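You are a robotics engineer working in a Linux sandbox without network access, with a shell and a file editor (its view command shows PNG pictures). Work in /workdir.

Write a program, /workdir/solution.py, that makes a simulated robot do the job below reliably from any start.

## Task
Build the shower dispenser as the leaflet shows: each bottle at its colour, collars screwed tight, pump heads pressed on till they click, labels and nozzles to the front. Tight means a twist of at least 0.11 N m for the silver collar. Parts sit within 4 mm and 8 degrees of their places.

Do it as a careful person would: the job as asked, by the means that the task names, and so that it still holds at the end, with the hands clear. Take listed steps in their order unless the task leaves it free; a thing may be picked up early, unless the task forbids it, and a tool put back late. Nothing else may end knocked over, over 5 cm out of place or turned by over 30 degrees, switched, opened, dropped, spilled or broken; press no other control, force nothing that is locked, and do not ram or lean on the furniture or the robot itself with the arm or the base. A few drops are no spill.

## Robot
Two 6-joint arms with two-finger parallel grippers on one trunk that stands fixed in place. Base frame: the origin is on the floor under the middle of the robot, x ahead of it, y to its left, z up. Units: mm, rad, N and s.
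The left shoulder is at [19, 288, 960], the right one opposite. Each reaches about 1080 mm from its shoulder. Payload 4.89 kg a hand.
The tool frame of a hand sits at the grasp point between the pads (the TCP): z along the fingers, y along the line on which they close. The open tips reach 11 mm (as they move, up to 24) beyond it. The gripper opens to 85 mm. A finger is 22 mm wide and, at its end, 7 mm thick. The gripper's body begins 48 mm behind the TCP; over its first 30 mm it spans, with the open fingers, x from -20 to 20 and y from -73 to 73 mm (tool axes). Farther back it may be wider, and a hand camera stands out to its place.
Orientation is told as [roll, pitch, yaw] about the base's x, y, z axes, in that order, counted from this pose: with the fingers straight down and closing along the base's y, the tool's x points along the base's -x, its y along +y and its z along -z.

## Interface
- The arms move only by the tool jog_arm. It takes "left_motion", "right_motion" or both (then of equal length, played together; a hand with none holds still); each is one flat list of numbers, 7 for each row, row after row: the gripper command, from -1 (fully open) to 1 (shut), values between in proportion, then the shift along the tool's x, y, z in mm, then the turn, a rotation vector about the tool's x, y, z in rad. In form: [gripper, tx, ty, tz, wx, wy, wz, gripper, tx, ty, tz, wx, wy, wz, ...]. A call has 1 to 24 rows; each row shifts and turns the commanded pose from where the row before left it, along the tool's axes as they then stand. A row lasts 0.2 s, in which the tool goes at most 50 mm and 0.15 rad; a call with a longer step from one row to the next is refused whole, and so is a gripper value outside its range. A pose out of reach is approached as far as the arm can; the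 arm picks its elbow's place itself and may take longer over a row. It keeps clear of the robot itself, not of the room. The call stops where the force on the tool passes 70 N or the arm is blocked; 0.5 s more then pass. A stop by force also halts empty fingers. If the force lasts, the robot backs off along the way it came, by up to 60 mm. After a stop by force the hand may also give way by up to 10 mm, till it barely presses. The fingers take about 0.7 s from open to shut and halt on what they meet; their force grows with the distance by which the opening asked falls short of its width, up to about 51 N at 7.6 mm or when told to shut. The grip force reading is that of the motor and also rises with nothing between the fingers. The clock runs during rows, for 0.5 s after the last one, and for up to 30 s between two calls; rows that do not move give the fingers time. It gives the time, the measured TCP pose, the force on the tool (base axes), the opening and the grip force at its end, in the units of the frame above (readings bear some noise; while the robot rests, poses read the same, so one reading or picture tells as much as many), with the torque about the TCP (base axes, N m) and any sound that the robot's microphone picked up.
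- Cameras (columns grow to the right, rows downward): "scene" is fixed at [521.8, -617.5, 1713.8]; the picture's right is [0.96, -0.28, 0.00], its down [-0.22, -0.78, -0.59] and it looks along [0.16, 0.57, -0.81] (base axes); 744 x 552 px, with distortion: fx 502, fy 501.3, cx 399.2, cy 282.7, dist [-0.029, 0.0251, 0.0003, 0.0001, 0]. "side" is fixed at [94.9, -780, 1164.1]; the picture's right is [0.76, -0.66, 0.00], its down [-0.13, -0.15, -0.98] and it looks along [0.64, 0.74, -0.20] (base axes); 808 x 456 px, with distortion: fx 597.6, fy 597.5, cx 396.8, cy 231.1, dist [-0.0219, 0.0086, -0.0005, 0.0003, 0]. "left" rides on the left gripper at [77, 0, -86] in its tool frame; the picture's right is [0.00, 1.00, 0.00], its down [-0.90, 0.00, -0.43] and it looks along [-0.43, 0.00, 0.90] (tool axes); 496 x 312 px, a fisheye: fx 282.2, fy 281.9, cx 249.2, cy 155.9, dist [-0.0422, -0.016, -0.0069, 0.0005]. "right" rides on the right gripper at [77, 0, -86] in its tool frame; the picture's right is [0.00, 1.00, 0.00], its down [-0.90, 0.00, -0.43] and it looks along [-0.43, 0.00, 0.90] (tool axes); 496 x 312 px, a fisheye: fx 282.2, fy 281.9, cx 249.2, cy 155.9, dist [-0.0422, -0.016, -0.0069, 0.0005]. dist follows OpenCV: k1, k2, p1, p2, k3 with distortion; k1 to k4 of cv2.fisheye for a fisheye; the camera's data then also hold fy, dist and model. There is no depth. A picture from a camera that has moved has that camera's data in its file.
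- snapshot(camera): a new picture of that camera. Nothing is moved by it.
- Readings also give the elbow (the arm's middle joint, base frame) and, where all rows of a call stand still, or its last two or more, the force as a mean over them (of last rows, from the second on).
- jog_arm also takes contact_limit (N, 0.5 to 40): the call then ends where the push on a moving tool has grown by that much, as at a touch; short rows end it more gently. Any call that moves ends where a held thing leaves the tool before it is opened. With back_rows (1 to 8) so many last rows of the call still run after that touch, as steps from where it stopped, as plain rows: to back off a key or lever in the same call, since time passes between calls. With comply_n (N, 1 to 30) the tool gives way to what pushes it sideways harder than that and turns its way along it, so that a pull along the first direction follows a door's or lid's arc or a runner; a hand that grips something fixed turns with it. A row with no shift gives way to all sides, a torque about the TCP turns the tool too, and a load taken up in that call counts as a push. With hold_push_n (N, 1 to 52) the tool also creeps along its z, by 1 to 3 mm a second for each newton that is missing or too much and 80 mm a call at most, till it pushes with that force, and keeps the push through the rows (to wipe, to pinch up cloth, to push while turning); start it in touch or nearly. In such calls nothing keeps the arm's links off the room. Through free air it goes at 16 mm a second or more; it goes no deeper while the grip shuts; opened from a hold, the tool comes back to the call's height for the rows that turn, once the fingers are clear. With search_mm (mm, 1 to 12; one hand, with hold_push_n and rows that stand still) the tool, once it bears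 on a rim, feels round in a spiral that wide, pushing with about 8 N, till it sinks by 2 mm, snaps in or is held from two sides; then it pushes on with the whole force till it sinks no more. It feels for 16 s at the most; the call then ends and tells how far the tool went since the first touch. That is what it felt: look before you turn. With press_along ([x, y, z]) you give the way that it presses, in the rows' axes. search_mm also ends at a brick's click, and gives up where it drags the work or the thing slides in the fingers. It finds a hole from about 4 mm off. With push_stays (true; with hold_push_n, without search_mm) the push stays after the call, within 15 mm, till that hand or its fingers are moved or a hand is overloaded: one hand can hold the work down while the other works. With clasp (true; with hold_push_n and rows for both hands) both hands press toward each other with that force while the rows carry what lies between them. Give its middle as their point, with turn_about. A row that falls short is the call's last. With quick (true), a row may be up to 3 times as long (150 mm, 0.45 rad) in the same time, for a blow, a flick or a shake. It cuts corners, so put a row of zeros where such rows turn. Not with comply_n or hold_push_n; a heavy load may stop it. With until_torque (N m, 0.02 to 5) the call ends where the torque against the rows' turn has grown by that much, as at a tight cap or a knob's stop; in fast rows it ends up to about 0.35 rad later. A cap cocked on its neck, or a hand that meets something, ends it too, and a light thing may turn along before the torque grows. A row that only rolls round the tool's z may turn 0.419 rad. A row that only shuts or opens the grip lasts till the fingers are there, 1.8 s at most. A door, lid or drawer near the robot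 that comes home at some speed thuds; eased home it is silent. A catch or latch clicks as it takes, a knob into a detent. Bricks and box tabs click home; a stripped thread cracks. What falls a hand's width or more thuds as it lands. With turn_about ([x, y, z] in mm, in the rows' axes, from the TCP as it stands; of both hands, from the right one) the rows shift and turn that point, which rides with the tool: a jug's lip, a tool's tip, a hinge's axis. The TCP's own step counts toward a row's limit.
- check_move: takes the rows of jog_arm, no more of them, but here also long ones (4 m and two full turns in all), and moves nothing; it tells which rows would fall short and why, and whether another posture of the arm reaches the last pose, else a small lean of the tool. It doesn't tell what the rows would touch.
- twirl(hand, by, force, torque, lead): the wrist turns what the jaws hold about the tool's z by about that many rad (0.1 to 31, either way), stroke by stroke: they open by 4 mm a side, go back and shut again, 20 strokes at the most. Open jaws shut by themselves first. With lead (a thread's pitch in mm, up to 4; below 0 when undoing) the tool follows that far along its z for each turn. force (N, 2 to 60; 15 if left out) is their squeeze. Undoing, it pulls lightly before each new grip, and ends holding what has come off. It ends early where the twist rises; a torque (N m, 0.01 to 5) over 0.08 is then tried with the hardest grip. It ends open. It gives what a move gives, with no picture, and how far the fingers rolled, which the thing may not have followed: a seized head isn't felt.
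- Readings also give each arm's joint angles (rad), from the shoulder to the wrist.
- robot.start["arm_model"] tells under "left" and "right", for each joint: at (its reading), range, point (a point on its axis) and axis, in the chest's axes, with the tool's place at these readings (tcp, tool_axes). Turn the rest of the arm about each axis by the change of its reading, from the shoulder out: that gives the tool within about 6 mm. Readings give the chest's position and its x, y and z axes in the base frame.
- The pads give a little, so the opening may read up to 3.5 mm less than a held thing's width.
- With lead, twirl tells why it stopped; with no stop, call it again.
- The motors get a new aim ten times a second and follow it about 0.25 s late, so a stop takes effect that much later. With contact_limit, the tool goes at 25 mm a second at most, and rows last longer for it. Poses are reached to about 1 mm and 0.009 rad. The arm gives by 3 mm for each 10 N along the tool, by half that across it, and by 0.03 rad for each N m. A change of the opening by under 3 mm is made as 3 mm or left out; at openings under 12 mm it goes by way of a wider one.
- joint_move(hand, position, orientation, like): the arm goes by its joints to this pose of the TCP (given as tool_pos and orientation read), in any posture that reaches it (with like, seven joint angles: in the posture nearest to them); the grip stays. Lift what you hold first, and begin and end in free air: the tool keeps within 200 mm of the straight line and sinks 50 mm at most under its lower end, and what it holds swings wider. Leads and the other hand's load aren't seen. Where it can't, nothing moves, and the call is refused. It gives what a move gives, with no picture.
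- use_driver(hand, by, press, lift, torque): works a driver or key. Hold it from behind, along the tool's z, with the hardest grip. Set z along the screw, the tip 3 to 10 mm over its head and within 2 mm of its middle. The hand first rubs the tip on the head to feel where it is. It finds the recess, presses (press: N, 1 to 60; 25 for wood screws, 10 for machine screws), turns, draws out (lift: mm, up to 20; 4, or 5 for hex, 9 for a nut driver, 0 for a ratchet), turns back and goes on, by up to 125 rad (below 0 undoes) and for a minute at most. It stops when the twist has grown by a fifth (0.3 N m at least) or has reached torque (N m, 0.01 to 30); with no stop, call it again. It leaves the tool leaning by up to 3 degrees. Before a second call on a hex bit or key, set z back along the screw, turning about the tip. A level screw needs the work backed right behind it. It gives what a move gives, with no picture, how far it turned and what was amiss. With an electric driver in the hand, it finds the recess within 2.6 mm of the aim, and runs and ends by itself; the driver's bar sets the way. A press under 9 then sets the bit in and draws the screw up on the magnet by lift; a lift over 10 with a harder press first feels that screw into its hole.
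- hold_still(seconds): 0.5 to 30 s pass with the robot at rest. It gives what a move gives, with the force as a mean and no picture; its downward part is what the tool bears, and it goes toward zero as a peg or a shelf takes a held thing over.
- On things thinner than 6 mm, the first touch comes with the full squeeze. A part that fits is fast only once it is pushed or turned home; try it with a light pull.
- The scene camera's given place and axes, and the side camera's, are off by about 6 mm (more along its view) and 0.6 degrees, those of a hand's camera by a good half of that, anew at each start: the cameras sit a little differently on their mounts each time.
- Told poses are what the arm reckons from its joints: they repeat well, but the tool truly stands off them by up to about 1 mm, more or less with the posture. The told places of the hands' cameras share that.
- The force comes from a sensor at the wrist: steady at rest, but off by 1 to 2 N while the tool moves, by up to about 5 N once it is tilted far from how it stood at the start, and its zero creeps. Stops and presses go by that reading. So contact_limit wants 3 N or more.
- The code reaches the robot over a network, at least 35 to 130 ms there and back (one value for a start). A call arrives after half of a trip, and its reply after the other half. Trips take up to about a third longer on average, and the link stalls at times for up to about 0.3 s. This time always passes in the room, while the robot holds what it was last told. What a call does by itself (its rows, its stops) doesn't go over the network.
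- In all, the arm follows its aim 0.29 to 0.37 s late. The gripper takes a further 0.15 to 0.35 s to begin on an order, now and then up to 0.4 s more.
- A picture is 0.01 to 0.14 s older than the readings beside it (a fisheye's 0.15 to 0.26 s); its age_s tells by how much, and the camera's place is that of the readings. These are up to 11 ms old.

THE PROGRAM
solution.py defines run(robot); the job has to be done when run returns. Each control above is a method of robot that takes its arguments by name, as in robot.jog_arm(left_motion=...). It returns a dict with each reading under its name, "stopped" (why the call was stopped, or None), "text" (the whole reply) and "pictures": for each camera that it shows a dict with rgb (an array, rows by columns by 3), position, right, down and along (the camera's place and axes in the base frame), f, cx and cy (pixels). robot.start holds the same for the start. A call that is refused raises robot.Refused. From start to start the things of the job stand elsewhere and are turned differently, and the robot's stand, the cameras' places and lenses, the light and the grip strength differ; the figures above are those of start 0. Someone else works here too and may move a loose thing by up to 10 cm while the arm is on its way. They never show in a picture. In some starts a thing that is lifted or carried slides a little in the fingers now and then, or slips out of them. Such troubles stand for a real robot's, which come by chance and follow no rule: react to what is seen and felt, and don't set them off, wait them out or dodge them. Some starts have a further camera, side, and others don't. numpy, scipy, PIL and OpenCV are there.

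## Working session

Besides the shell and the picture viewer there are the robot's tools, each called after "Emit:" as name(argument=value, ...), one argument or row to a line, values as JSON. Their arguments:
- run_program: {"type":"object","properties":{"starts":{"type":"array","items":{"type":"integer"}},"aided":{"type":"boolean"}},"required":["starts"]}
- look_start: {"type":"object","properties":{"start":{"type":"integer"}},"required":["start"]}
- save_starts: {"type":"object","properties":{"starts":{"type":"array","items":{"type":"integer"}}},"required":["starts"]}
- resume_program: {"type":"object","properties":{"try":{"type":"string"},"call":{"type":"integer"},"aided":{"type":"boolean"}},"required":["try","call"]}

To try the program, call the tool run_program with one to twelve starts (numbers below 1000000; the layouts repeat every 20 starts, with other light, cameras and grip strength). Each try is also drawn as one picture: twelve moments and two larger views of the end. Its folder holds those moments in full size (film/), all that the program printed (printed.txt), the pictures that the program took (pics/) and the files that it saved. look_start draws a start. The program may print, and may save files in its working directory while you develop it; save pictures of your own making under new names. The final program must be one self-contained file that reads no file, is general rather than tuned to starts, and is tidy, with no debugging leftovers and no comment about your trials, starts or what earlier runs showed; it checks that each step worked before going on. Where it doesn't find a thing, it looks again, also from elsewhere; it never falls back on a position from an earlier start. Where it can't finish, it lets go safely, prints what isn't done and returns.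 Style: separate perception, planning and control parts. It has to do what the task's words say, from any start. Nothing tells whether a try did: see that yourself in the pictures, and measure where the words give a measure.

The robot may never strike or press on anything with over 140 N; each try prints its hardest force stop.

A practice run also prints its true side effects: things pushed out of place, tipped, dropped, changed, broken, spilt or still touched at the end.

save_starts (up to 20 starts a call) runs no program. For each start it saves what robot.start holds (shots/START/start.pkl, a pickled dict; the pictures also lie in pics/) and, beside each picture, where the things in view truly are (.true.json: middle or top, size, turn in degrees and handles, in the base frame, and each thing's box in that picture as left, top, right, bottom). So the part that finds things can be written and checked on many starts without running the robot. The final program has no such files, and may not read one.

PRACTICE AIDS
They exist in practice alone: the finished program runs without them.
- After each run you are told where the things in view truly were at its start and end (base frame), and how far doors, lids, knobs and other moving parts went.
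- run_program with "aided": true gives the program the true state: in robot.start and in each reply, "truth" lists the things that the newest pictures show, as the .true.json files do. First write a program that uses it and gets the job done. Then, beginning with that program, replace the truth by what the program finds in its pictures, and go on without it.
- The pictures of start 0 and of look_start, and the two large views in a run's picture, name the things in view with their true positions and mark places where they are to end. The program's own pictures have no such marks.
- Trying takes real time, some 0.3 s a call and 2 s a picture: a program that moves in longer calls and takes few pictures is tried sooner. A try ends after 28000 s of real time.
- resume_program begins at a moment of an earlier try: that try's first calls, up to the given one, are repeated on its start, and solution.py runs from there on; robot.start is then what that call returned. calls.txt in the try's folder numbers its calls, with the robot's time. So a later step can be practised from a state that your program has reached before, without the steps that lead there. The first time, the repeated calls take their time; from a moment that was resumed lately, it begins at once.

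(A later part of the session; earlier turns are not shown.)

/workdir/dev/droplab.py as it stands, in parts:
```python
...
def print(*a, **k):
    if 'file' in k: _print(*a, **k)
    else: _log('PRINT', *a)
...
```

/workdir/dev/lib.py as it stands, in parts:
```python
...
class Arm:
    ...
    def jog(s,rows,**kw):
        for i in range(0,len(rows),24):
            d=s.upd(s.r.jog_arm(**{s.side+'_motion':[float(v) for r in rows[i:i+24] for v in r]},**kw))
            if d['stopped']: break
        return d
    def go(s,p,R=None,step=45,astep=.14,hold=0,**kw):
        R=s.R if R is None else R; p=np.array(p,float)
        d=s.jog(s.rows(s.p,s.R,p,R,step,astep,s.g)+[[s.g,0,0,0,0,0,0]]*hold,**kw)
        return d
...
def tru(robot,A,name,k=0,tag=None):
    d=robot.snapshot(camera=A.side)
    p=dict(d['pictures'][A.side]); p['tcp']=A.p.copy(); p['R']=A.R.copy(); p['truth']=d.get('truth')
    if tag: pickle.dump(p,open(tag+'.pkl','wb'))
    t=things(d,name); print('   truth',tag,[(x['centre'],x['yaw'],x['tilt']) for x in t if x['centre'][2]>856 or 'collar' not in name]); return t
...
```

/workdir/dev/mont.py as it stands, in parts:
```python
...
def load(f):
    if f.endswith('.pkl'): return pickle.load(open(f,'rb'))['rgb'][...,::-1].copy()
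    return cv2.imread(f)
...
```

```bash
cd /workdir && grep -n "" runs/032_start200/log.txt | sed -n 20,75p | cut -c1-190; echo ...; grep -n "lowered" runs/032_start200/log.txt | cut -c1-150
```

```text
20:111s #18 sight lock plate ['[641.3 204.  854.7] 96 t0 err [ 0.3 -0.  -0.3  0.4  0. ]']
21:118s #19 refit green bottle sup 0.74 n201 d [-0.2  0.2  0. ] 1.6 err [-0.2 -0.6 -0.5  0.6  0. ]
22:124s #20 refit green bottle sup 0.66 n207 d [0.2 0.1 0. ] 0.2 err [ 0.  -0.4 -0.5  0.8  0. ]
23:126s took green bottle w 44.9 yaw -84 lean 0 cost 1 at [740.  134.5 929.9]
24:130s #21 refit caddy sup 0.67 n67 d [ 0.4 -0.1  0. ] 0.2 err [-0.5  0.6 -0.5 -0.2  0. ]
25:130s #21 grip green bottle w 44.9 sup 1 d [0. 0. 0.] [0. 0. 0.] after err [-0.3 -0.1  0.   0.   1. ]
26:133s FEEL caught at [ 0.1  0.2 28.1] [0.  0.4 1.7]
27:137s FEEL caught at [ 0.1 -0.2 28.1] [0.4 0.5 1.5]
28:140s FEEL caught at [ 0.2 -0.2 28.3] [0.3 0.4 1. ]
29:144s FEEL caught at [ 0.2  0.3 27.9] [0.9 0.4 2. ]
30:147s FEEL caught at [-0.5  0.5 28. ] [-0.1  0.3  0.5]
31:151s FEEL caught at [-0.  -0.2 28.1] [0.2 0.8 1.2]
32:154s FEEL caught at [ 0.1 -0.2 27.7] [0.4 0.8 0.9]
33:158s FEEL caught at [ 0.6 -0.6 28.1] [ 0.8 -0.1  1.1]
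34:161s FEEL caught at [-0.9  0.6 27.7] [1.2 0.3 1.2]
35:165s FEEL caught at [ 0.6 -0.3 28. ] [ 0.7 -0.1  1.7]
36:168s FEEL caught at [ 0.1  0.1 27.8] [0.3 0.3 1. ]
37:168s lowered green bottle False off [ 0.2  3.4 27.8] F [0.3 0.3 1. ]
38:168s PRINT The green bottle did not go home.
39:181s #24 refit caddy sup 0.96 n488 d [0.  0.8 0. ] 0.3 err [-0.9 -0.6 -0.5 -0.2  0. ]
40:181s #24 refit caddy sup 0.60 n470 d [-0.2  0.2  0. ] 0.4 err [ -1.1 -60.8  -0.5  -0.1   0. ]
41:181s #24 refit caddy sup 0.67 n491 d [0.2 1.4 0. ] 0.2 err [-0.7 59.6 -0.5 -0.3  0. ]
42:184s #25 refit caddy sup 0.63 n62 d [ 0.9 -1.7  0. ] 0.2 err [ 0.  -2.3 -0.5 -0.   0. ]
43:184s #25 grip green bottle w 44.9 sup 1 d [0. 0. 0.] [0. 0. 0.] after err [ 0.2  0.3 -0.9 -0.2  0. ]
44:188s FEEL caught at [ 0.4 -0.6 27.8] [1.1 0.3 1. ]
45:192s FEEL caught at [ 0.1 -0.1 27.8] [0.6 0.6 0.9]
46:195s FEEL caught at [ 0.2  0.3 27.6] [0.6 0.6 0.6]
47:199s FEEL caught at [-0.5  0.1 27.6] [0.7 0.3 1.4]
48:202s FEEL caught at [ 0.5  0.4 27.6] [0.  0.2 1.9]
49:206s FEEL caught at [ 0.1 -0.6 27.6] [1.  0.  1.4]
50:209s FEEL caught at [ 0.   0.1 27.8] [1.4 1.1 1.8]
51:213s FEEL caught at [-0.6 -0.4 27.5] [0.6 0.1 2.1]
52:216s FEEL caught at [-0.5  0.4 27.6] [0.7 0.7 1. ]
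53:220s FEEL caught at [ 0.9  0.2 27.7] [0.8 0.1 0.9]
54:223s FEEL caught at [-0.5 -0.4 27.5] [ 0.4 -0.1  1.6]
55:223s lowered green bottle False off [-0.5  2.8 27.5] F [ 0.4 -0.1  1.6]
56:223s PRINT The green bottle did not go home.
57:236s #28 refit caddy sup 0.96 n485 d [0.  0.7 0. ] 0.3 err [-0.7 -0.5 -0.5 -0.1  0. ]
58:236s #28 refit caddy sup 0.59 n470 d [-0.1  0.   0. ] 0.5 err [ -0.9 -60.8  -0.5   0.    0. ]
59:236s #28 refit caddy sup 0.68 n489 d [0.2 1.4 0. ] 0.3 err [-0.6 59.7 -0.5 -0.2  0. ]
60:239s #29 refit caddy sup 0.61 n66 d [-0.3  0.8  0. ] -0.5 err [-1.   0.3 -0.5 -0.6  0. ]
61:239s #29 grip green bottle w 44.9 sup 1 d [0. 0. 0.] [0. 0. 0.] after err [ 0.1  0.3  2.4 -0.2  0. ]
62:243s FEEL caught at [ 0.3  0.5 31.3] [0.6 0.6 1.7]
63:246s FEEL caught at [-0.3 -0.4 31.1] [1.2 0.2 1. ]
64:250s FEEL caught at [ 0.  -0.  31.2] [0.8 0.2 1.2]
65:253s FEEL caught at [ 0.   0.2 33.2] [0.2 0.6 1.9]
66:256s FEEL caught at [ 0.6 -0.4 33.4] [ 0.5 -0.1  2. ]
67:260s FEEL caught at [-0.7 -0.1 33.4] [0.5 0.6 1.8]
68:263s FEEL caught at [-0.3  0.3 33.3] [0.7 0.4 0.2]
69:267s FEEL caught at [ 0.6  0.1 33.3] [ 0.4 -0.4  1.7]
70:270s FEEL caught at [-0.2 -0.3 33.4] [1.  0.4 2.1]
71:274s FEEL caught at [-0.5  0.4 33.3] [-0.1  0.7  1.9]
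72:277s FEEL caught at [ 0.  -0.3 33.1] [0.5 0.3 2. ]
73:277s lowered green bottle False off [ 0.   3.  33.1] F [0.5 0.3 2. ]
74:277s PRINT The green bottle did not go home.
75:290s #32 refit caddy sup 0.95 n486 d [-0.1  1.4  0. ] 0.3 err [-0.7 -0.5 -0.5 -0.2  0. ]
...
37:168s lowered green bottle False off [ 0.2  3.4 27.8] F [0.3 0.3 1. ]
55:223s lowered green bottle False off [-0.5  2.8 27.5] F [ 0.4 -0.1  1.6]
73:277s lowered green bottle False off [ 0.   3.  33.1] F [0.5 0.3 2. ]
97:377s lowered green bottle False off [-0.1  3.4 27.6] F [0.7 0.1 1.3]
115:432s lowered green bottle False off [ 0.6  2.7 27.3] F [ 0.9 -0.1  2. ]
133:487s lowered green bottle False off [ 0.2  2.7 27.1] F [1.4 0.6 1.6]
156:587s lowered green bottle False off [ 0.1  3.1 27.7] F [1.3 0.7 0.6]
174:642s lowered green bottle False off [-0.8  3.1 27.3] F [-0.3  0.3  2.4]
192:697s lowered green bottle False off [ 0.4  2.2 26.9] F [1.2 0.  1.7]
215:798s lowered green bottle False off [-0.   2.9 27.8] F [0.8 0.4 1. ]
233:852s lowered green bottle False off [-0.   3.  27.4] F [0.6 0.  1.5]
251:908s lowered green bottle False off [-0.7  2.6 27. ] F [0.3 0.7 2. ]
274:1009s lowered green bottle False off [ 0.   3.  27.4] F [0.6 0.4 1.9]
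292:1063s lowered green bottle False off [ 0.6  3.  32.8] F [-0.3  0.5  1.2]
310:1117s lowered green bottle False off [ 0.1  2.9 32.9] F [ 0.5 -0.1  1.7]
334:1218s lowered green bottle False off [ 0.7  3.7 27.6] F [1.2 0.6 1.9]
352:1272s lowered green bottle False off [ 0.9  3.2 29.6] F [0.4 0.  0.7]
370:1326s lowered green bottle False off [-0.5  3.1 29.4] F [0.6 0.4 2.2]
394:1426s lowered green bottle False off [-1.1  2.9 27.7] F [0.2 0.8 1.2]
412:1481s lowered green bottle False off [ 0.2  3.1 27.2] F [0.4 0.6 0.8]
430:1536s lowered green bottle False off [ 0.6  4.1 27. ] F [0.  0.2 1.2]
453:1637s lowered green bottle False off [ 0.2  2.6 27.7] F [0.3 0.6 1.3]
471:1691s lowered green bottle False off [ 0.2  3.2 29.9] F [0.1 0.6 1.7]
489:1746s lowered green bottle False off [-0.5  3.  29.4] F [-0.7  0.5  1.7]
512:1846s lowered green bottle False off [-0.6  2.4 27.8] F [-0.5  1.5  1.3]
530:1901s lowered green bottle False off [-1.1  3.6 32.2] F [-0.5  0.9  2. ]
538:1921s lowered green bottle True off [-0.1 -0.7 11.8] F [-0.6  1.7  1.9]
547:1960s lowered orange bottle True off [ 0.1 -0.1  0. ] F [-0.5  0.9  1.3]
556:1995s lowered purple bottle True off [-0.2  0.4  0. ] F [0.3 1.4 1.1]
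568:2024s lowered lock plate True off [0.4 0.3 1. ] F [-0.2  0.5  2. ]
581:2072s lowered pump True off [0.3 0.7 0.3] F [ 0.7 -0.5  1.6]
591:2100s lowered pump True off [-0.7 -0.3  0.5] F [ 0.5 -1.1  0.9]
601:2129s lowered pump True off [-0.2 -0.7  0.4] F [ 0.3 -1.2  1. ]
611:2156s lowered collar True off [-0.2  0.4 -0. ] F [-0.1 -1.1  1.1]
633:2249s lowered collar True off [-0.8 -0.2  0.2] F [ 0.  -1.   1.1]
654:2338s lowered collar True off [-0.5  0.6  0.3] F [-0.1 -2.1  2. ]
672:2420s lowered pump head True off [ 0.6  0.5 -0.2] F [-0.5 -1.3  0.7]
685:2476s lowered pump head True off [ 0.4  0.1 -0.2] F [-0.1 -0.5  0.4]
698:2532s lowered pump head True off [ 0.7 -0.4 -0.3] F [-0.1 -0.8  0.8]
```

```bash
cd /workdir && ls runs/032_start200 | grep -v pkl; ls runs/032_start200/film; awk 'NR<=90' runs/032_start200/calls.txt | tail -32 | cut -c1-200; sed -n 531,540p runs/032_start200/log.txt | cut -c1-170; cat dev/show.py
```

```text
calls.txt
film
film.png
log.txt
pics
printed.txt
solution.py
00_0s.png
01_59s.png
02_151s.png
03_235s.png
04_363s.png
05_690s.png
06_854s.png
07_1169s.png
08_1442s.png
09_1779s.png
10_2429s.png
11_2566s.png
59 135.6 s jog_arm
60 136.8 s jog_arm
61 139.0 s jog_arm
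62 140.3 s jog_arm
63 142.5 s jog_arm
64 143.8 s jog_arm
65 146.0 s jog_arm
66 147.3 s jog_arm
67 149.5 s jog_arm
68 150.7 s jog_arm
69 152.9 s jog_arm
70 154.2 s jog_arm
71 156.4 s jog_arm
72 157.7 s jog_arm
73 159.9 s jog_arm
74 161.2 s jog_arm
75 163.3 s jog_arm
76 164.7 s jog_arm
77 166.9 s jog_arm
78 168.2 s jog_arm
79 169.8 s jog_arm
80 173.5 s jog_arm
81 173.8 s snapshot
82 176.6 s jog_arm
83 176.7 s snapshot
84 180.7 s jog_arm
85 180.8 s snapshot
86 184.1 s jog_arm
87 184.3 s snapshot
88 186.1 s jog_arm
89 188.1 s jog_arm
90 190.3 s jog_arm
1901s PRINT The green bottle did not go home.
1913s #164 refit caddy sup 0.91 n492 d [0.3 0.9 0. ] 0.2 err [-0.7 -0.6 -0.5 -0.2  0. ]
1913s #164 refit caddy sup 0.57 n473 d [0.1 0.2 0. ] 0.5 err [ -0.9 -60.9  -0.5   0.    0. ]
1913s #164 refit caddy sup 0.64 n498 d [0.5 1.5 0. ] 0.1 err [-0.5 59.5 -0.5 -0.4  0. ]
1917s #165 refit caddy sup 0.73 n64 d [0.5 0.5 0. ] 0.1 err [-0.2 -0.1 -0.5 -0.1  0. ]
1917s #165 grip green bottle w 44.9 sup 1 d [0. 0. 0.] [0. 0. 0.] after err [ 0.  -0.3 11.9 -0.1  0. ]
1921s FEEL caught at [ 0.  -0.6 11.8] [-0.6  1.7  1.9]
1921s lowered green bottle True off [-0.1 -0.7 11.8] F [-0.6  1.7  1.9]
1929s #166 refit caddy sup 0.97 n251 d [-0.6 -0.2  0. ] -0.1 err [-0.8 -0.3 -0.5 -0.2  0. ]
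1929s #166 refit green bottle top sup 0.93 n154 d [0.3 0.2 0. ] -0.3 err [-0.2 -0.1 -0.5 -0.5  0. ]
#!/usr/bin/env python
# dev/show.py RUN n n n ... : sheet of pictures
exec(open('/workdir/dev/off.py').read())
R=Run(sys.argv[1]); ims=[]
for n in map(int,sys.argv[2:]):
    p=R[n]; a=np.ascontiguousarray(p['rgb'][...,::-1])
    cv2.putText(a,f"{n} {p['tag'][-22:]} {p['t']:.0f}s",(4,14),0,.45,(0,255,255),1); ims.append(a)
    print(n,p['tcp'],'yaw',np.degrees(heading(p['tool'])).round(),'lean',np.degrees(lean(p['tool'])).round(),'w',p['w'])
sheet(ims,3)
```

```bash
cd /workdir && python3 - <<'E'
import pickle,glob,numpy as np
np.set_printoptions(precision=1,suppress=True,linewidth=200)
for n in (19,21,22,25,29,33):
    f=glob.glob(f'runs/032_start200/{n:03d}_*.pkl')[0]
    d=pickle.load(open(f,'rb'))
    print(f.split('/')[-1],d['t'],d['tool'][:3,3],d['w'])
    for x in d['truth']:
        if n==21 or 'caddy' in x['name'] or 'green' in x['name']: print('    ',{k:v for k,v in x.items() if k not in('box',)})
E
```

```text
019_fit_bottles-take.pkl 118.2 [ 739.6  134.7 1005.9] 63.2
     {'name': 'dispenser caddy', 'centre': [669.0, -74.0, 857.0], 'size': [195.0, 72.0, 38.0], 'yaw': -90.0, 'tilt': 0, 'foot_top_z': [838.0, 876.0]}
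     {'name': 'green shampoo bottle', 'centre': [740.0, 135.0, 899.0], 'size': [45.0, 45.0, 106.0], 'yaw': -84.0, 'tilt': 0, 'foot_top_z': [846.0, 952.0]}
021_fit_bottles-aim.pkl 129.5 [669.  -13.8 979.4] 44.9
     {'name': 'dispenser caddy', 'centre': [669.0, -74.0, 857.0], 'size': [195.0, 72.0, 38.0], 'yaw': -90.0, 'tilt': 0, 'foot_top_z': [838.0, 876.0]}
     {'name': 'green shampoo bottle', 'centre': [669.0, -14.0, 948.0], 'size': [45.0, 45.0, 106.0], 'yaw': -90.0, 'tilt': 1, 'foot_top_z': [895.0, 1002.0]}
     {'name': 'white pump', 'centre': [747.0, -275.0, 906.0], 'size': [21.0, 21.0, 114.0], 'yaw': -90.0, 'tilt': 0, 'foot_top_z': [848.0, 963.0]}
     {'name': 'purple conditioner bottle', 'centre': [722.0, 294.0, 899.0], 'size': [45.0, 45.0, 106.0], 'yaw': -84.0, 'tilt': 0, 'foot_top_z': [846.0, 952.0]}
     {'name': 'white pump', 'centre': [747.0, -355.0, 906.0], 'size': [21.0, 21.0, 114.0], 'yaw': -90.0, 'tilt': 0, 'foot_top_z': [848.0, 963.0]}
     {'name': 'orange body wash bottle', 'centre': [719.0, 230.0, 899.0], 'size': [45.0, 45.0, 106.0], 'yaw': 89.0, 'tilt': 0, 'foot_top_z': [846.0, 952.0]}
     {'name': 'white pump', 'centre': [747.0, -435.0, 906.0], 'size': [21.0, 21.0, 114.0], 'yaw': -90.0, 'tilt': 0, 'foot_top_z': [848.0, 963.0]}
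     {'name': 'black lock plate', 'centre': [641.0, 204.0, 857.0], 'size': [180.0, 40.0, 5.0], 'yaw': -84.0, 'tilt': 0, 'foot_top_z': [855.0, 860.0]}
     {'name': 'silver collar', 'centre': [690.0, -275.0, 855.0], 'size': [32.0, 32.0, 18.0], 'yaw': -90.0, 'tilt': 0, 'foot_top_z': [846.0, 864.0]}
     {'name': 'black pump head', 'centre': [628.0, -295.0, 856.0], 'size': [23.0, 46.0, 20.0], 'yaw': -6.0, 'tilt': 0, 'foot_top_z': [846.0, 866.0]}
     {'name': 'silver collar', 'centre': [690.0, -355.0, 855.0], 'size': [32.0, 32.0, 18.0], 'yaw': -90.0, 'tilt': 0, 'foot_top_z': [846.0, 864.0]}
     {'name': 'black pump head', 'centre': [630.0, -356.0, 856.0], 'size': [23.0, 46.0, 20.0], 'yaw': 0.0, 'tilt': 0, 'foot_top_z': [846.0, 866.0]}
     {'name': 'silver collar', 'centre': [690.0, -435.0, 855.0], 'size': [32.0, 32.0, 18.0], 'yaw': -90.0, 'tilt': 0, 'foot_top_z': [846.0, 864.0]}
     {'name': 'black pump head', 'centre': [630.0, -436.0, 856.0], 'size': [23.0, 46.0, 20.0], 'yaw': 0.0, 'tilt': 0, 'foot_top_z': [846.0, 866.0]}
     {'name': 'shower dispenser leaflet', 'centre': [909.0, -116.0, 971.0], 'size': [420.0, 193.0, 265.0], 'yaw': -90.0, 'tilt': 0, 'foot_top_z': [838.0, 1103.0]}
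     {'name': 'bottle board', 'centre': [691.0, 210.0, 846.0], 'size': [270.0, 170.0, 17.0], 'yaw': -84.0, 'tilt': 0, 'foot_top_z': [838.0, 855.0]}
022_fit_bottles-find_again.pkl 173.5 [ 628.9  -87.2 1067.7] 44.9
     {'name': 'dispenser caddy', 'centre': [669.0, -74.0, 857.0], 'size': [195.0, 72.0, 38.0], 'yaw': -90.0, 'tilt': 0, 'foot_top_z': [838.0, 876.0]}
     {'name': 'green shampoo bottle', 'centre': [629.0, -87.0, 1037.0], 'size': [45.0, 45.0, 106.0], 'yaw': 0.0, 'tilt': 0, 'foot_top_z': [984.0, 1090.0]}
025_fit_bottles-aim.pkl 184.1 [667.9 -14.1 979.5] 44.9
     {'name': 'dispenser caddy', 'centre': [669.0, -74.0, 857.0], 'size': [195.0, 72.0, 38.0], 'yaw': -90.0, 'tilt': 0, 'foot_top_z': [838.0, 876.0]}
     {'name': 'green shampoo bottle', 'centre': [668.0, -14.0, 949.0], 'size': [45.0, 45.0, 106.0], 'yaw': -90.0, 'tilt': 0, 'foot_top_z': [896.0, 1002.0]}
029_fit_bottles-aim.pkl 238.9 [668.1 -14.8 978.8] 44.9
     {'name': 'dispenser caddy', 'centre': [669.0, -74.0, 857.0], 'size': [195.0, 72.0, 38.0], 'yaw': -90.0, 'tilt': 0, 'foot_top_z': [838.0, 876.0]}
     {'name': 'green shampoo bottle', 'centre': [668.0, -15.0, 945.0], 'size': [45.0, 45.0, 106.0], 'yaw': -90.0, 'tilt': 0, 'foot_top_z': [892.0, 998.0]}
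033_fit_bottles-examine.pkl 311.3 [730.  108.7 996.6] 85.3
     {'name': 'dispenser caddy', 'centre': [669.0, -74.0, 857.0], 'size': [195.0, 72.0, 38.0], 'yaw': -90.0, 'tilt': 0, 'foot_top_z': [838.0, 876.0]}
     {'name': 'green shampoo bottle', 'centre': [739.0, 133.0, 899.0], 'size': [45.0, 45.0, 106.0], 'yaw': -85.0, 'tilt': 0, 'foot_top_z': [846.0, 952.0]}
```

```bash
cd /workdir; sed -n 50,62p runs/032_start200/calls.txt; python3 dev/show.py 032_start200 21 25 165 166 167 168; cat dev/lib.py | head -70
```

```text
50 118.4 s snapshot
51 120.1 s jog_arm
52 124.0 s jog_arm
53 124.2 s snapshot
54 126.3 s jog_arm
55 129.5 s jog_arm
56 129.6 s snapshot
57 131.4 s jog_arm
58 133.4 s jog_arm
59 135.6 s jog_arm
60 136.8 s jog_arm
61 139.0 s jog_arm
62 140.3 s jog_arm
21 [669.  -13.8 979.4] yaw -90.0 lean 0.0 w 44.9
25 [667.9 -14.1 979.5] yaw -90.0 lean 0.0 w 44.9
165 [668.6 -13.1 979.4] yaw -90.0 lean 0.0 w 44.9
166 [ 669.1  -14.1 1036.9] yaw -0.0 lean 0.0 w 58.8
167 [ 718.6  229.3 1006.5] yaw 88.0 lean 0.0 w 62.9
168 [718.2 230.  928.9] yaw 90.0 lean 0.0 w 62.9
import numpy as np, cv2, pickle, time
from scipy.spatial.transform import Rotation as Rot
DOWN=np.diag([-1.,1.,-1.])
def rz(a): c,s=np.cos(a),np.sin(a); return np.array([[c,-s,0],[s,c,0],[0,0,1.]])
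def ry(a): c,s=np.cos(a),np.sin(a); return np.array([[c,0,s],[0,1,0],[-s,0,c]])
def rx(a): c,s=np.cos(a),np.sin(a); return np.array([[1,0,0],[0,c,-s],[0,s,c]])
def R_of(rpy): return Rot.from_euler('xyz',rpy).as_matrix()@DOWN
def tool(yaw,pitch=0.): return rz(yaw)@ry(-pitch)@DOWN   # pitch>0: fingers lean toward the heading
class Arm:
    def __init__(s,robot,side): s.r=robot; s.side=side; s.g=-1.; s.upd(robot.start); s.cp,s.cR=s.p.copy(),s.R.copy()
    def upd(s,d):
        s.d=d; k=s.side
        s.p=np.array(d[k+'_tool_pos'],float); s.R=R_of(d[k+'_orientation']); s.F=np.array(d[k+'_wrist_force']); s.M=np.array(d[k+'_moment']); s.w=d[k+'_grip_width']; s.q=np.array(d[k+'_joint angles']); s.gf=d[k+'_gripper_force']
        return d
    def rows(s,p0,R0,p,R,step,astep,g):
        rv=Rot.from_matrix(R0.T@R).as_rotvec(); n=int(max(1,np.ceil(np.linalg.norm(p-p0)/step),np.ceil(np.linalg.norm(rv)/astep)))
        out=[]; Rk=R0; dR=Rot.from_rotvec(rv/n).as_matrix()
        for i in range(n): out.append([g,*(Rk.T@(p-p0)/n),*(rv/n)]); Rk=Rk@dR
        return out
    def jog(s,rows,**kw):
        for i in range(0,len(rows),24):
            d=s.upd(s.r.jog_arm(**{s.side+'_motion':[float(v) for r in rows[i:i+24] for v in r]},**kw))
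            if d['stopped']: break
        return d
    def go(s,p,R=None,step=45,astep=.14,hold=0,**kw):
        R=s.R if R is None else R; p=np.array(p,float)
        d=s.jog(s.rows(s.p,s.R,p,R,step,astep,s.g)+[[s.g,0,0,0,0,0,0]]*hold,**kw)
        return d
    def grip(s,w):
        s.g=float(np.clip(1-2*w/85.,-1,1)); return s.jog([[s.g,0,0,0,0,0,0]])
    def info(s,tag=''):
        print(tag,s.side,'t',s.d['t'],'p',s.p,'o',s.d[s.side+'_orientation'],'F',s.F,'M',s.M,'w',s.w,'gf',s.gf,'stop',s.d['stopped'],{k:v for k,v in s.d.items() if not k.startswith(('left','right','chest')) and k not in('t','text','pictures','stopped','truth','arm_model')},flush=True)
    def snap(s,name):
        d=s.r.snapshot(camera=s.side); p=dict(d['pictures'][s.side]); p['tcp']=s.p.copy(); p['R']=s.R.copy(); p['truth']=d.get('truth')
        pickle.dump(p,open(name+'.pkl','wb')); return p
def things(d,name):
    t=d['truth']; t=t['things'] if isinstance(t,dict) else t
    return sorted([x for x in t if name in x['name'] and 'size' in x and (name=='board' or 'board' not in x['name'])],key=lambda x:x['centre'][1])
def wrap(a): return (a+np.pi)%(2*np.pi)-np.pi
def tru(robot,A,name,k=0,tag=None):
    d=robot.snapshot(camera=A.side)
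    p=dict(d['pictures'][A.side]); p['tcp']=A.p.copy(); p['R']=A.R.copy(); p['truth']=d.get('truth')
    if tag: pickle.dump(p,open(tag+'.pkl','wb'))
    t=things(d,name); print('   truth',tag,[(x['centre'],x['yaw'],x['tilt']) for x in t if x['centre'][2]>856 or 'collar' not in name]); return t
def turn(A,p,y0,y1):
    n=int(np.ceil(abs(y1-y0)/2.5))+0 or 1; p0=A.p.copy()
    for i in range(1,n+1): A.go(p0+(np.array(p)-p0)*i/n,tool(y0+(y1-y0)*i/n),hold=2)
```

View /workdir/runs/032_start200/film/02_151s.png

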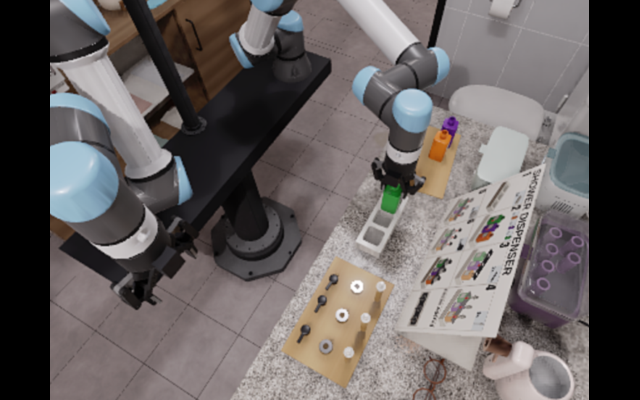

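```bash
cd /workdir && cat > dev/t_catch.py <<'E'
np.set_printoptions(precision=2, suppress=True, linewidth=200)
def run(robot):
    A=Arm(robot,'left'); A.g=1.0
    p0=A.p.copy(); R0=A.R.copy(); print('start',p0,A.d['left_orientation'],A.F,A.M)
    A.go(p0*[1,1,0]+[0,0,964],R0,step=8,hold=3); F0,M0=A.F.copy(),A.M.copy()
    for k in range(7):
        A.jog([[1,0,0,1.5,0,0,0],[1,0,0,0,0,0,0],[1,0,0,0,0,0,0],[1,0,0,0,0,0,0]])
        print(k,'p',A.p,'o',np.degrees(A.d['left_orientation']),'dF',A.F-F0,'dM',(A.M-M0)*1000,A.d['stopped'])
        if (A.F-F0)[2]>18: break
    tru(robot,A,'green',tag='caught'); tru(robot,A,'caddy')
E
cat dev/lib.py dev/t_catch.py > solution.py
```

```text
(no output)
```

Emit:
resume_program(
  try="032_start200",
  call=56,
  aided=true,
)

```text
start 200: the program ran to its end; ended at 143 s after 10 calls; force stops 0; side effects: sd green is still touched; picture: runs/033_start200/film.png
truly, at the start (base frame, mm): dispenser caddy middle [703.0, -110.0, 857.0], turned 138.0 degrees; green shampoo bottle middle [740.0, 135.0, 899.0], turned -84.0 degrees; white pump middle [747.0, -275.0, 906.0], turned -90.0 degrees; purple conditioner bottle middle [722.0, 294.0, 899.0], turned -84.0 degrees; white pump middle [747.0, -355.0, 906.0], turned -90.0 degrees; orange body wash bottle middle [719.0, 230.0, 899.0], turned 89.0 degrees; white pump middle [747.0, -435.0, 906.0], turned -90.0 degrees; black lock plate middle [641.0, 204.0, 857.0], turned -84.0 degrees; silver collar middle [690.0, -275.0, 855.0], turned -90.0 degrees; black pump head middle [628.0, -295.0, 856.0], turned -6.0 degrees; silver collar middle [690.0, -355.0, 855.0], turned -90.0 degrees; black pump head middle [630.0, -356.0, 856.0], turned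 0.0 degrees; silver collar middle [690.0, -435.0, 855.0], turned -90.0 degrees; black pump head middle [630.0, -436.0, 856.0], turned 0.0 degrees; bottle board middle [691.0, 210.0, 846.0], turned -84.0 degrees; pump board middle [685.0, -355.0, 878.0], turned -90.0 degrees
truly, at the end (base frame, mm): dispenser caddy middle [669.0, -74.0, 857.0], turned -90.0 degrees; green shampoo bottle middle [669.0, -14.0, 923.0], turned -90.0 degrees; white pump middle [747.0, -275.0, 906.0], turned -90.0 degrees; purple conditioner bottle middle [722.0, 294.0, 899.0], turned -84.0 degrees; white pump middle [747.0, -355.0, 906.0], turned -90.0 degrees; orange body wash bottle middle [719.0, 230.0, 899.0], turned 89.0 degrees; white pump middle [747.0, -435.0, 906.0], turned -90.0 degrees; black lock plate middle [641.0, 204.0, 857.0], turned -84.0 degrees; silver collar middle [690.0, -275.0, 855.0], turned -90.0 degrees; black pump head middle [628.0, -295.0, 856.0], turned -6.0 degrees; silver collar middle [690.0, -355.0, 855.0], turned -90.0 degrees; black pump head middle [630.0, -356.0, 856.0], turned 0.0 degrees; silver collar middle [690.0, -435.0, 855.0], turned -90.0 degrees; black pump head middle [630.0, -436.0, 856.0], turned 0.0 degrees; bottle board middle [691.0, 210.0, 846.0], turned -84.0 degrees; shower dispenser leaflet middle [909.0, -116.0, 971.0], turned -90.0 degrees
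truly, parts that move: UV steriliser start button slides from 0 (shut) to 2 (open) mm: -0 at the start, -0 to -0 on the way, -0 at the end; wax pot's bail turns from 0 (shut) to 180 (open) degrees: -0 at the start, -0 to -0 on the way, -0 at the end; make-up drawer slides from 0 (shut) to 360 (open) mm: 0 at the start, 0 to 0 on the way, 0 at the end
start [669.  -13.7 979.5] [-0.003, -0.004, -1.571] [0.1 0.6 0.1] [-0.08  0.01 -0.01]
0 p [669.1 -13.8 963. ] o [ -0.17  -0.23 -90.01] dF [-0.3 -0.2  0.5] dM [ 20. -50.  10.] None
1 p [669.1 -13.7 961. ] o [ -0.17  -0.23 -90.01] dF [-0.2  0.2  0.7] dM [-30. -40.  10.] None
2 p [669.  -13.4 960.1] o [ -0.17  -0.23 -90.01] dF [-0.1  0.   0.9] dM [  0. -20.   0.] None
3 p [668.9 -13.5 958.1] o [ -0.17  -0.23 -90.01] dF [ 0.6 -0.7  0.3] dM [100.  90.   0.] None
4 p [669.  -13.7 957.1] o [ -0.17  -0.23 -90.01] dF [ 0.5 -0.4  0.3] dM [70. 70.  0.] None
5 p [669.1 -13.5 955. ] o [ -0.17  -0.23 -90.01] dF [ 0.4 -0.1  0.5] dM [ 20.  50. -10.] None
6 p [668.8 -13.7 953.9] o [ -0.17  -0.23 -90.01] dF [ 0.1 -0.2  0.1] dM [ 30.   0. -10.] None
   truth caught [([669.0, -14.0, 923.0], -90.0, 1)]
   truth None [([669.0, -74.0, 857.0], -90.0, 0)]
```

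```bash
cd /workdir && cat > dev/t_catch.py <<'E'
np.set_printoptions(precision=2, suppress=True, linewidth=200)
def run(robot):
    A=Arm(robot,'left'); A.g=1.0
    print('start',A.p,A.d['left_orientation'],A.F,A.M,A.d['stopped']); print(A.d['text'][:900])
    A.jog([[1,0,0,0,0,0,0]]*3); F0,M0=A.F.copy(),A.M.copy(); print('rest',A.p,A.F,A.M)
    for k in range(7):
        A.jog([[1,0,0,1.5,0,0,0],[1,0,0,0,0,0,0],[1,0,0,0,0,0,0],[1,0,0,0,0,0,0]])
        print(k,'p',A.p,'o',np.degrees(A.d['left_orientation']),'dF',A.F-F0,'dM',(A.M-M0)*1000,A.d['stopped'])
        if (A.F-F0)[2]>22: break
    tru(robot,A,'green',tag='caught'); tru(robot,A,'caddy')
E
cat dev/lib.py dev/t_catch.py > solution.py
```

```text
(no output)
```

Emit:
resume_program(
  try="032_start200",
  call=58,
  aided=true,
)

```text
start 200: the program ran to its end; ended at 146 s after 10 calls; force stops 0; side effects: sd green is still touched; picture: runs/034_start200/film.png
truly, at the start (base frame, mm): dispenser caddy middle [703.0, -110.0, 857.0], turned 138.0 degrees; green shampoo bottle middle [740.0, 135.0, 899.0], turned -84.0 degrees; white pump middle [747.0, -275.0, 906.0], turned -90.0 degrees; purple conditioner bottle middle [722.0, 294.0, 899.0], turned -84.0 degrees; white pump middle [747.0, -355.0, 906.0], turned -90.0 degrees; orange body wash bottle middle [719.0, 230.0, 899.0], turned 89.0 degrees; white pump middle [747.0, -435.0, 906.0], turned -90.0 degrees; black lock plate middle [641.0, 204.0, 857.0], turned -84.0 degrees; silver collar middle [690.0, -275.0, 855.0], turned -90.0 degrees; black pump head middle [628.0, -295.0, 856.0], turned -6.0 degrees; silver collar middle [690.0, -355.0, 855.0], turned -90.0 degrees; black pump head middle [630.0, -356.0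, 856.0], turned 0.0 degrees; silver collar middle [690.0, -435.0, 855.0], turned -90.0 degrees; black pump head middle [630.0, -436.0, 856.0], turned 0.0 degrees; bottle board middle [691.0, 210.0, 846.0], turned -84.0 degrees; pump board middle [685.0, -355.0, 878.0], turned -90.0 degrees
truly, at the end (base frame, mm): dispenser caddy middle [669.0, -74.0, 857.0], turned -90.0 degrees; green shampoo bottle middle [669.0, -28.0, 929.0], turned -90.0 degrees; white pump middle [747.0, -275.0, 906.0], turned -90.0 degrees; purple conditioner bottle middle [722.0, 294.0, 899.0], turned -84.0 degrees; white pump middle [747.0, -355.0, 906.0], turned -90.0 degrees; orange body wash bottle middle [719.0, 230.0, 899.0], turned 89.0 degrees; white pump middle [747.0, -435.0, 906.0], turned -90.0 degrees; black lock plate middle [641.0, 204.0, 857.0], turned -84.0 degrees; silver collar middle [690.0, -275.0, 855.0], turned -90.0 degrees; black pump head middle [628.0, -295.0, 856.0], turned -6.0 degrees; silver collar middle [690.0, -355.0, 855.0], turned -90.0 degrees; black pump head middle [630.0, -356.0, 856.0], turned 0.0 degrees; silver collar middle [690.0, -435.0, 855.0], turned -90.0 degrees; black pump head middle [630.0, -436.0, 856.0], turned 0.0 degrees; shower dispenser leaflet middle [909.0, -116.0, 971.0], turned -90.0 degrees; bottle board middle [691.0, 210.0, 846.0], turned -84.0 degrees
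start [668.9 -27.4 960. ] [0.003, 0.0, -1.571] [0.  0.4 1.7] [-0.07  0.03  0.  ] stopped in row 7 (left hand): the force on the tool changed by as much as was asked; the commanded pose now lies on the row's line, as far along as the tool got
t: 133.4
left_tool_pos: [668.9, -27.4, 960.0]
left_orientation: [0.003, 0.0, -1.571]
left_wrist_force: [0.0, 0.4, 1.7]
left_moment: [-0.07, 0.03, 0.0]
left_grip_width: 44.9
left_gripper_force: 38.0
left_joint angles: [0.456, 0.665, 0.0, 1.145, 1.813, 1.573, -1.115]
left_elbow: [292.0, 298.1, 1295.0]
right_tool_pos: [440.1, -499.5, 1150.8]
right_orientation: [-0.004, 0.0, 0.0]
right_wrist_force: [0.6, 1.1, -0.6]
right_moment: [-0.15, 0.04, 0.01]
right_grip_width: 85.3
right_gripper_force: 0.0
right_joint angles: [-0.557, -0.304, 0.0, 1.805, 1.503, 1.573, -0.559]
right_elbow: [-44.1, -347.0, 1365.9]
left joints allow a turn about the tool's z of: [1.92, -4.189]
chest position: [-0.1, 0.1, 959.9]
chest axes: [[1.0, 0.0, 0.0], [0.0, 1.0, 0.0], [0.0, 0.0, 1.0]]
stopped in row 7 (left hand): the force on the tool changed by as much as was asked; the commanded pose now lies on the row's line, a
rest [668.9 -27.4 960. ] [-0.3  0.2  1.1] [-0.07 -0.06  0.  ]
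0 p [668.9 -27.4 960. ] o [  0.17   0.   -90.01] dF [0.3 0.5 2.5] dM [-20.  80.   0.] None
1 p [669.  -27.4 960. ] o [  0.17  -0.11 -90.01] dF [0.3 0.5 5.9] dM [ 10. 170. -20.] None
2 p [669.  -27.4 960. ] o [  0.17  -0.11 -90.01] dF [-1.   1.   8.9] dM [ 30. 180. -20.] None
3 p [669.1 -27.4 959.9] o [  0.23  -0.17 -89.95] dF [-0.3  1.  11.3] dM [-40. 260. -20.] None
4 p [669.1 -27.4 959.9] o [  0.23  -0.17 -90.07] dF [-0.1  1.4 13.8] dM [-50. 310. -10.] None
5 p [669.2 -27.4 959.9] o [  0.23  -0.17 -90.07] dF [-2.3  2.3 18.3] dM [-20. 140. -40.] None
6 p [669.3 -27.5 959.9] o [  0.23  -0.29 -90.07] dF [-1.6  1.8 19.8] dM [-50. 530. -50.] None
   truth caught [([669.0, -28.0, 929.0], -90.0, 1)]
   truth None [([669.0, -74.0, 857.0], -90.0, 0)]
```

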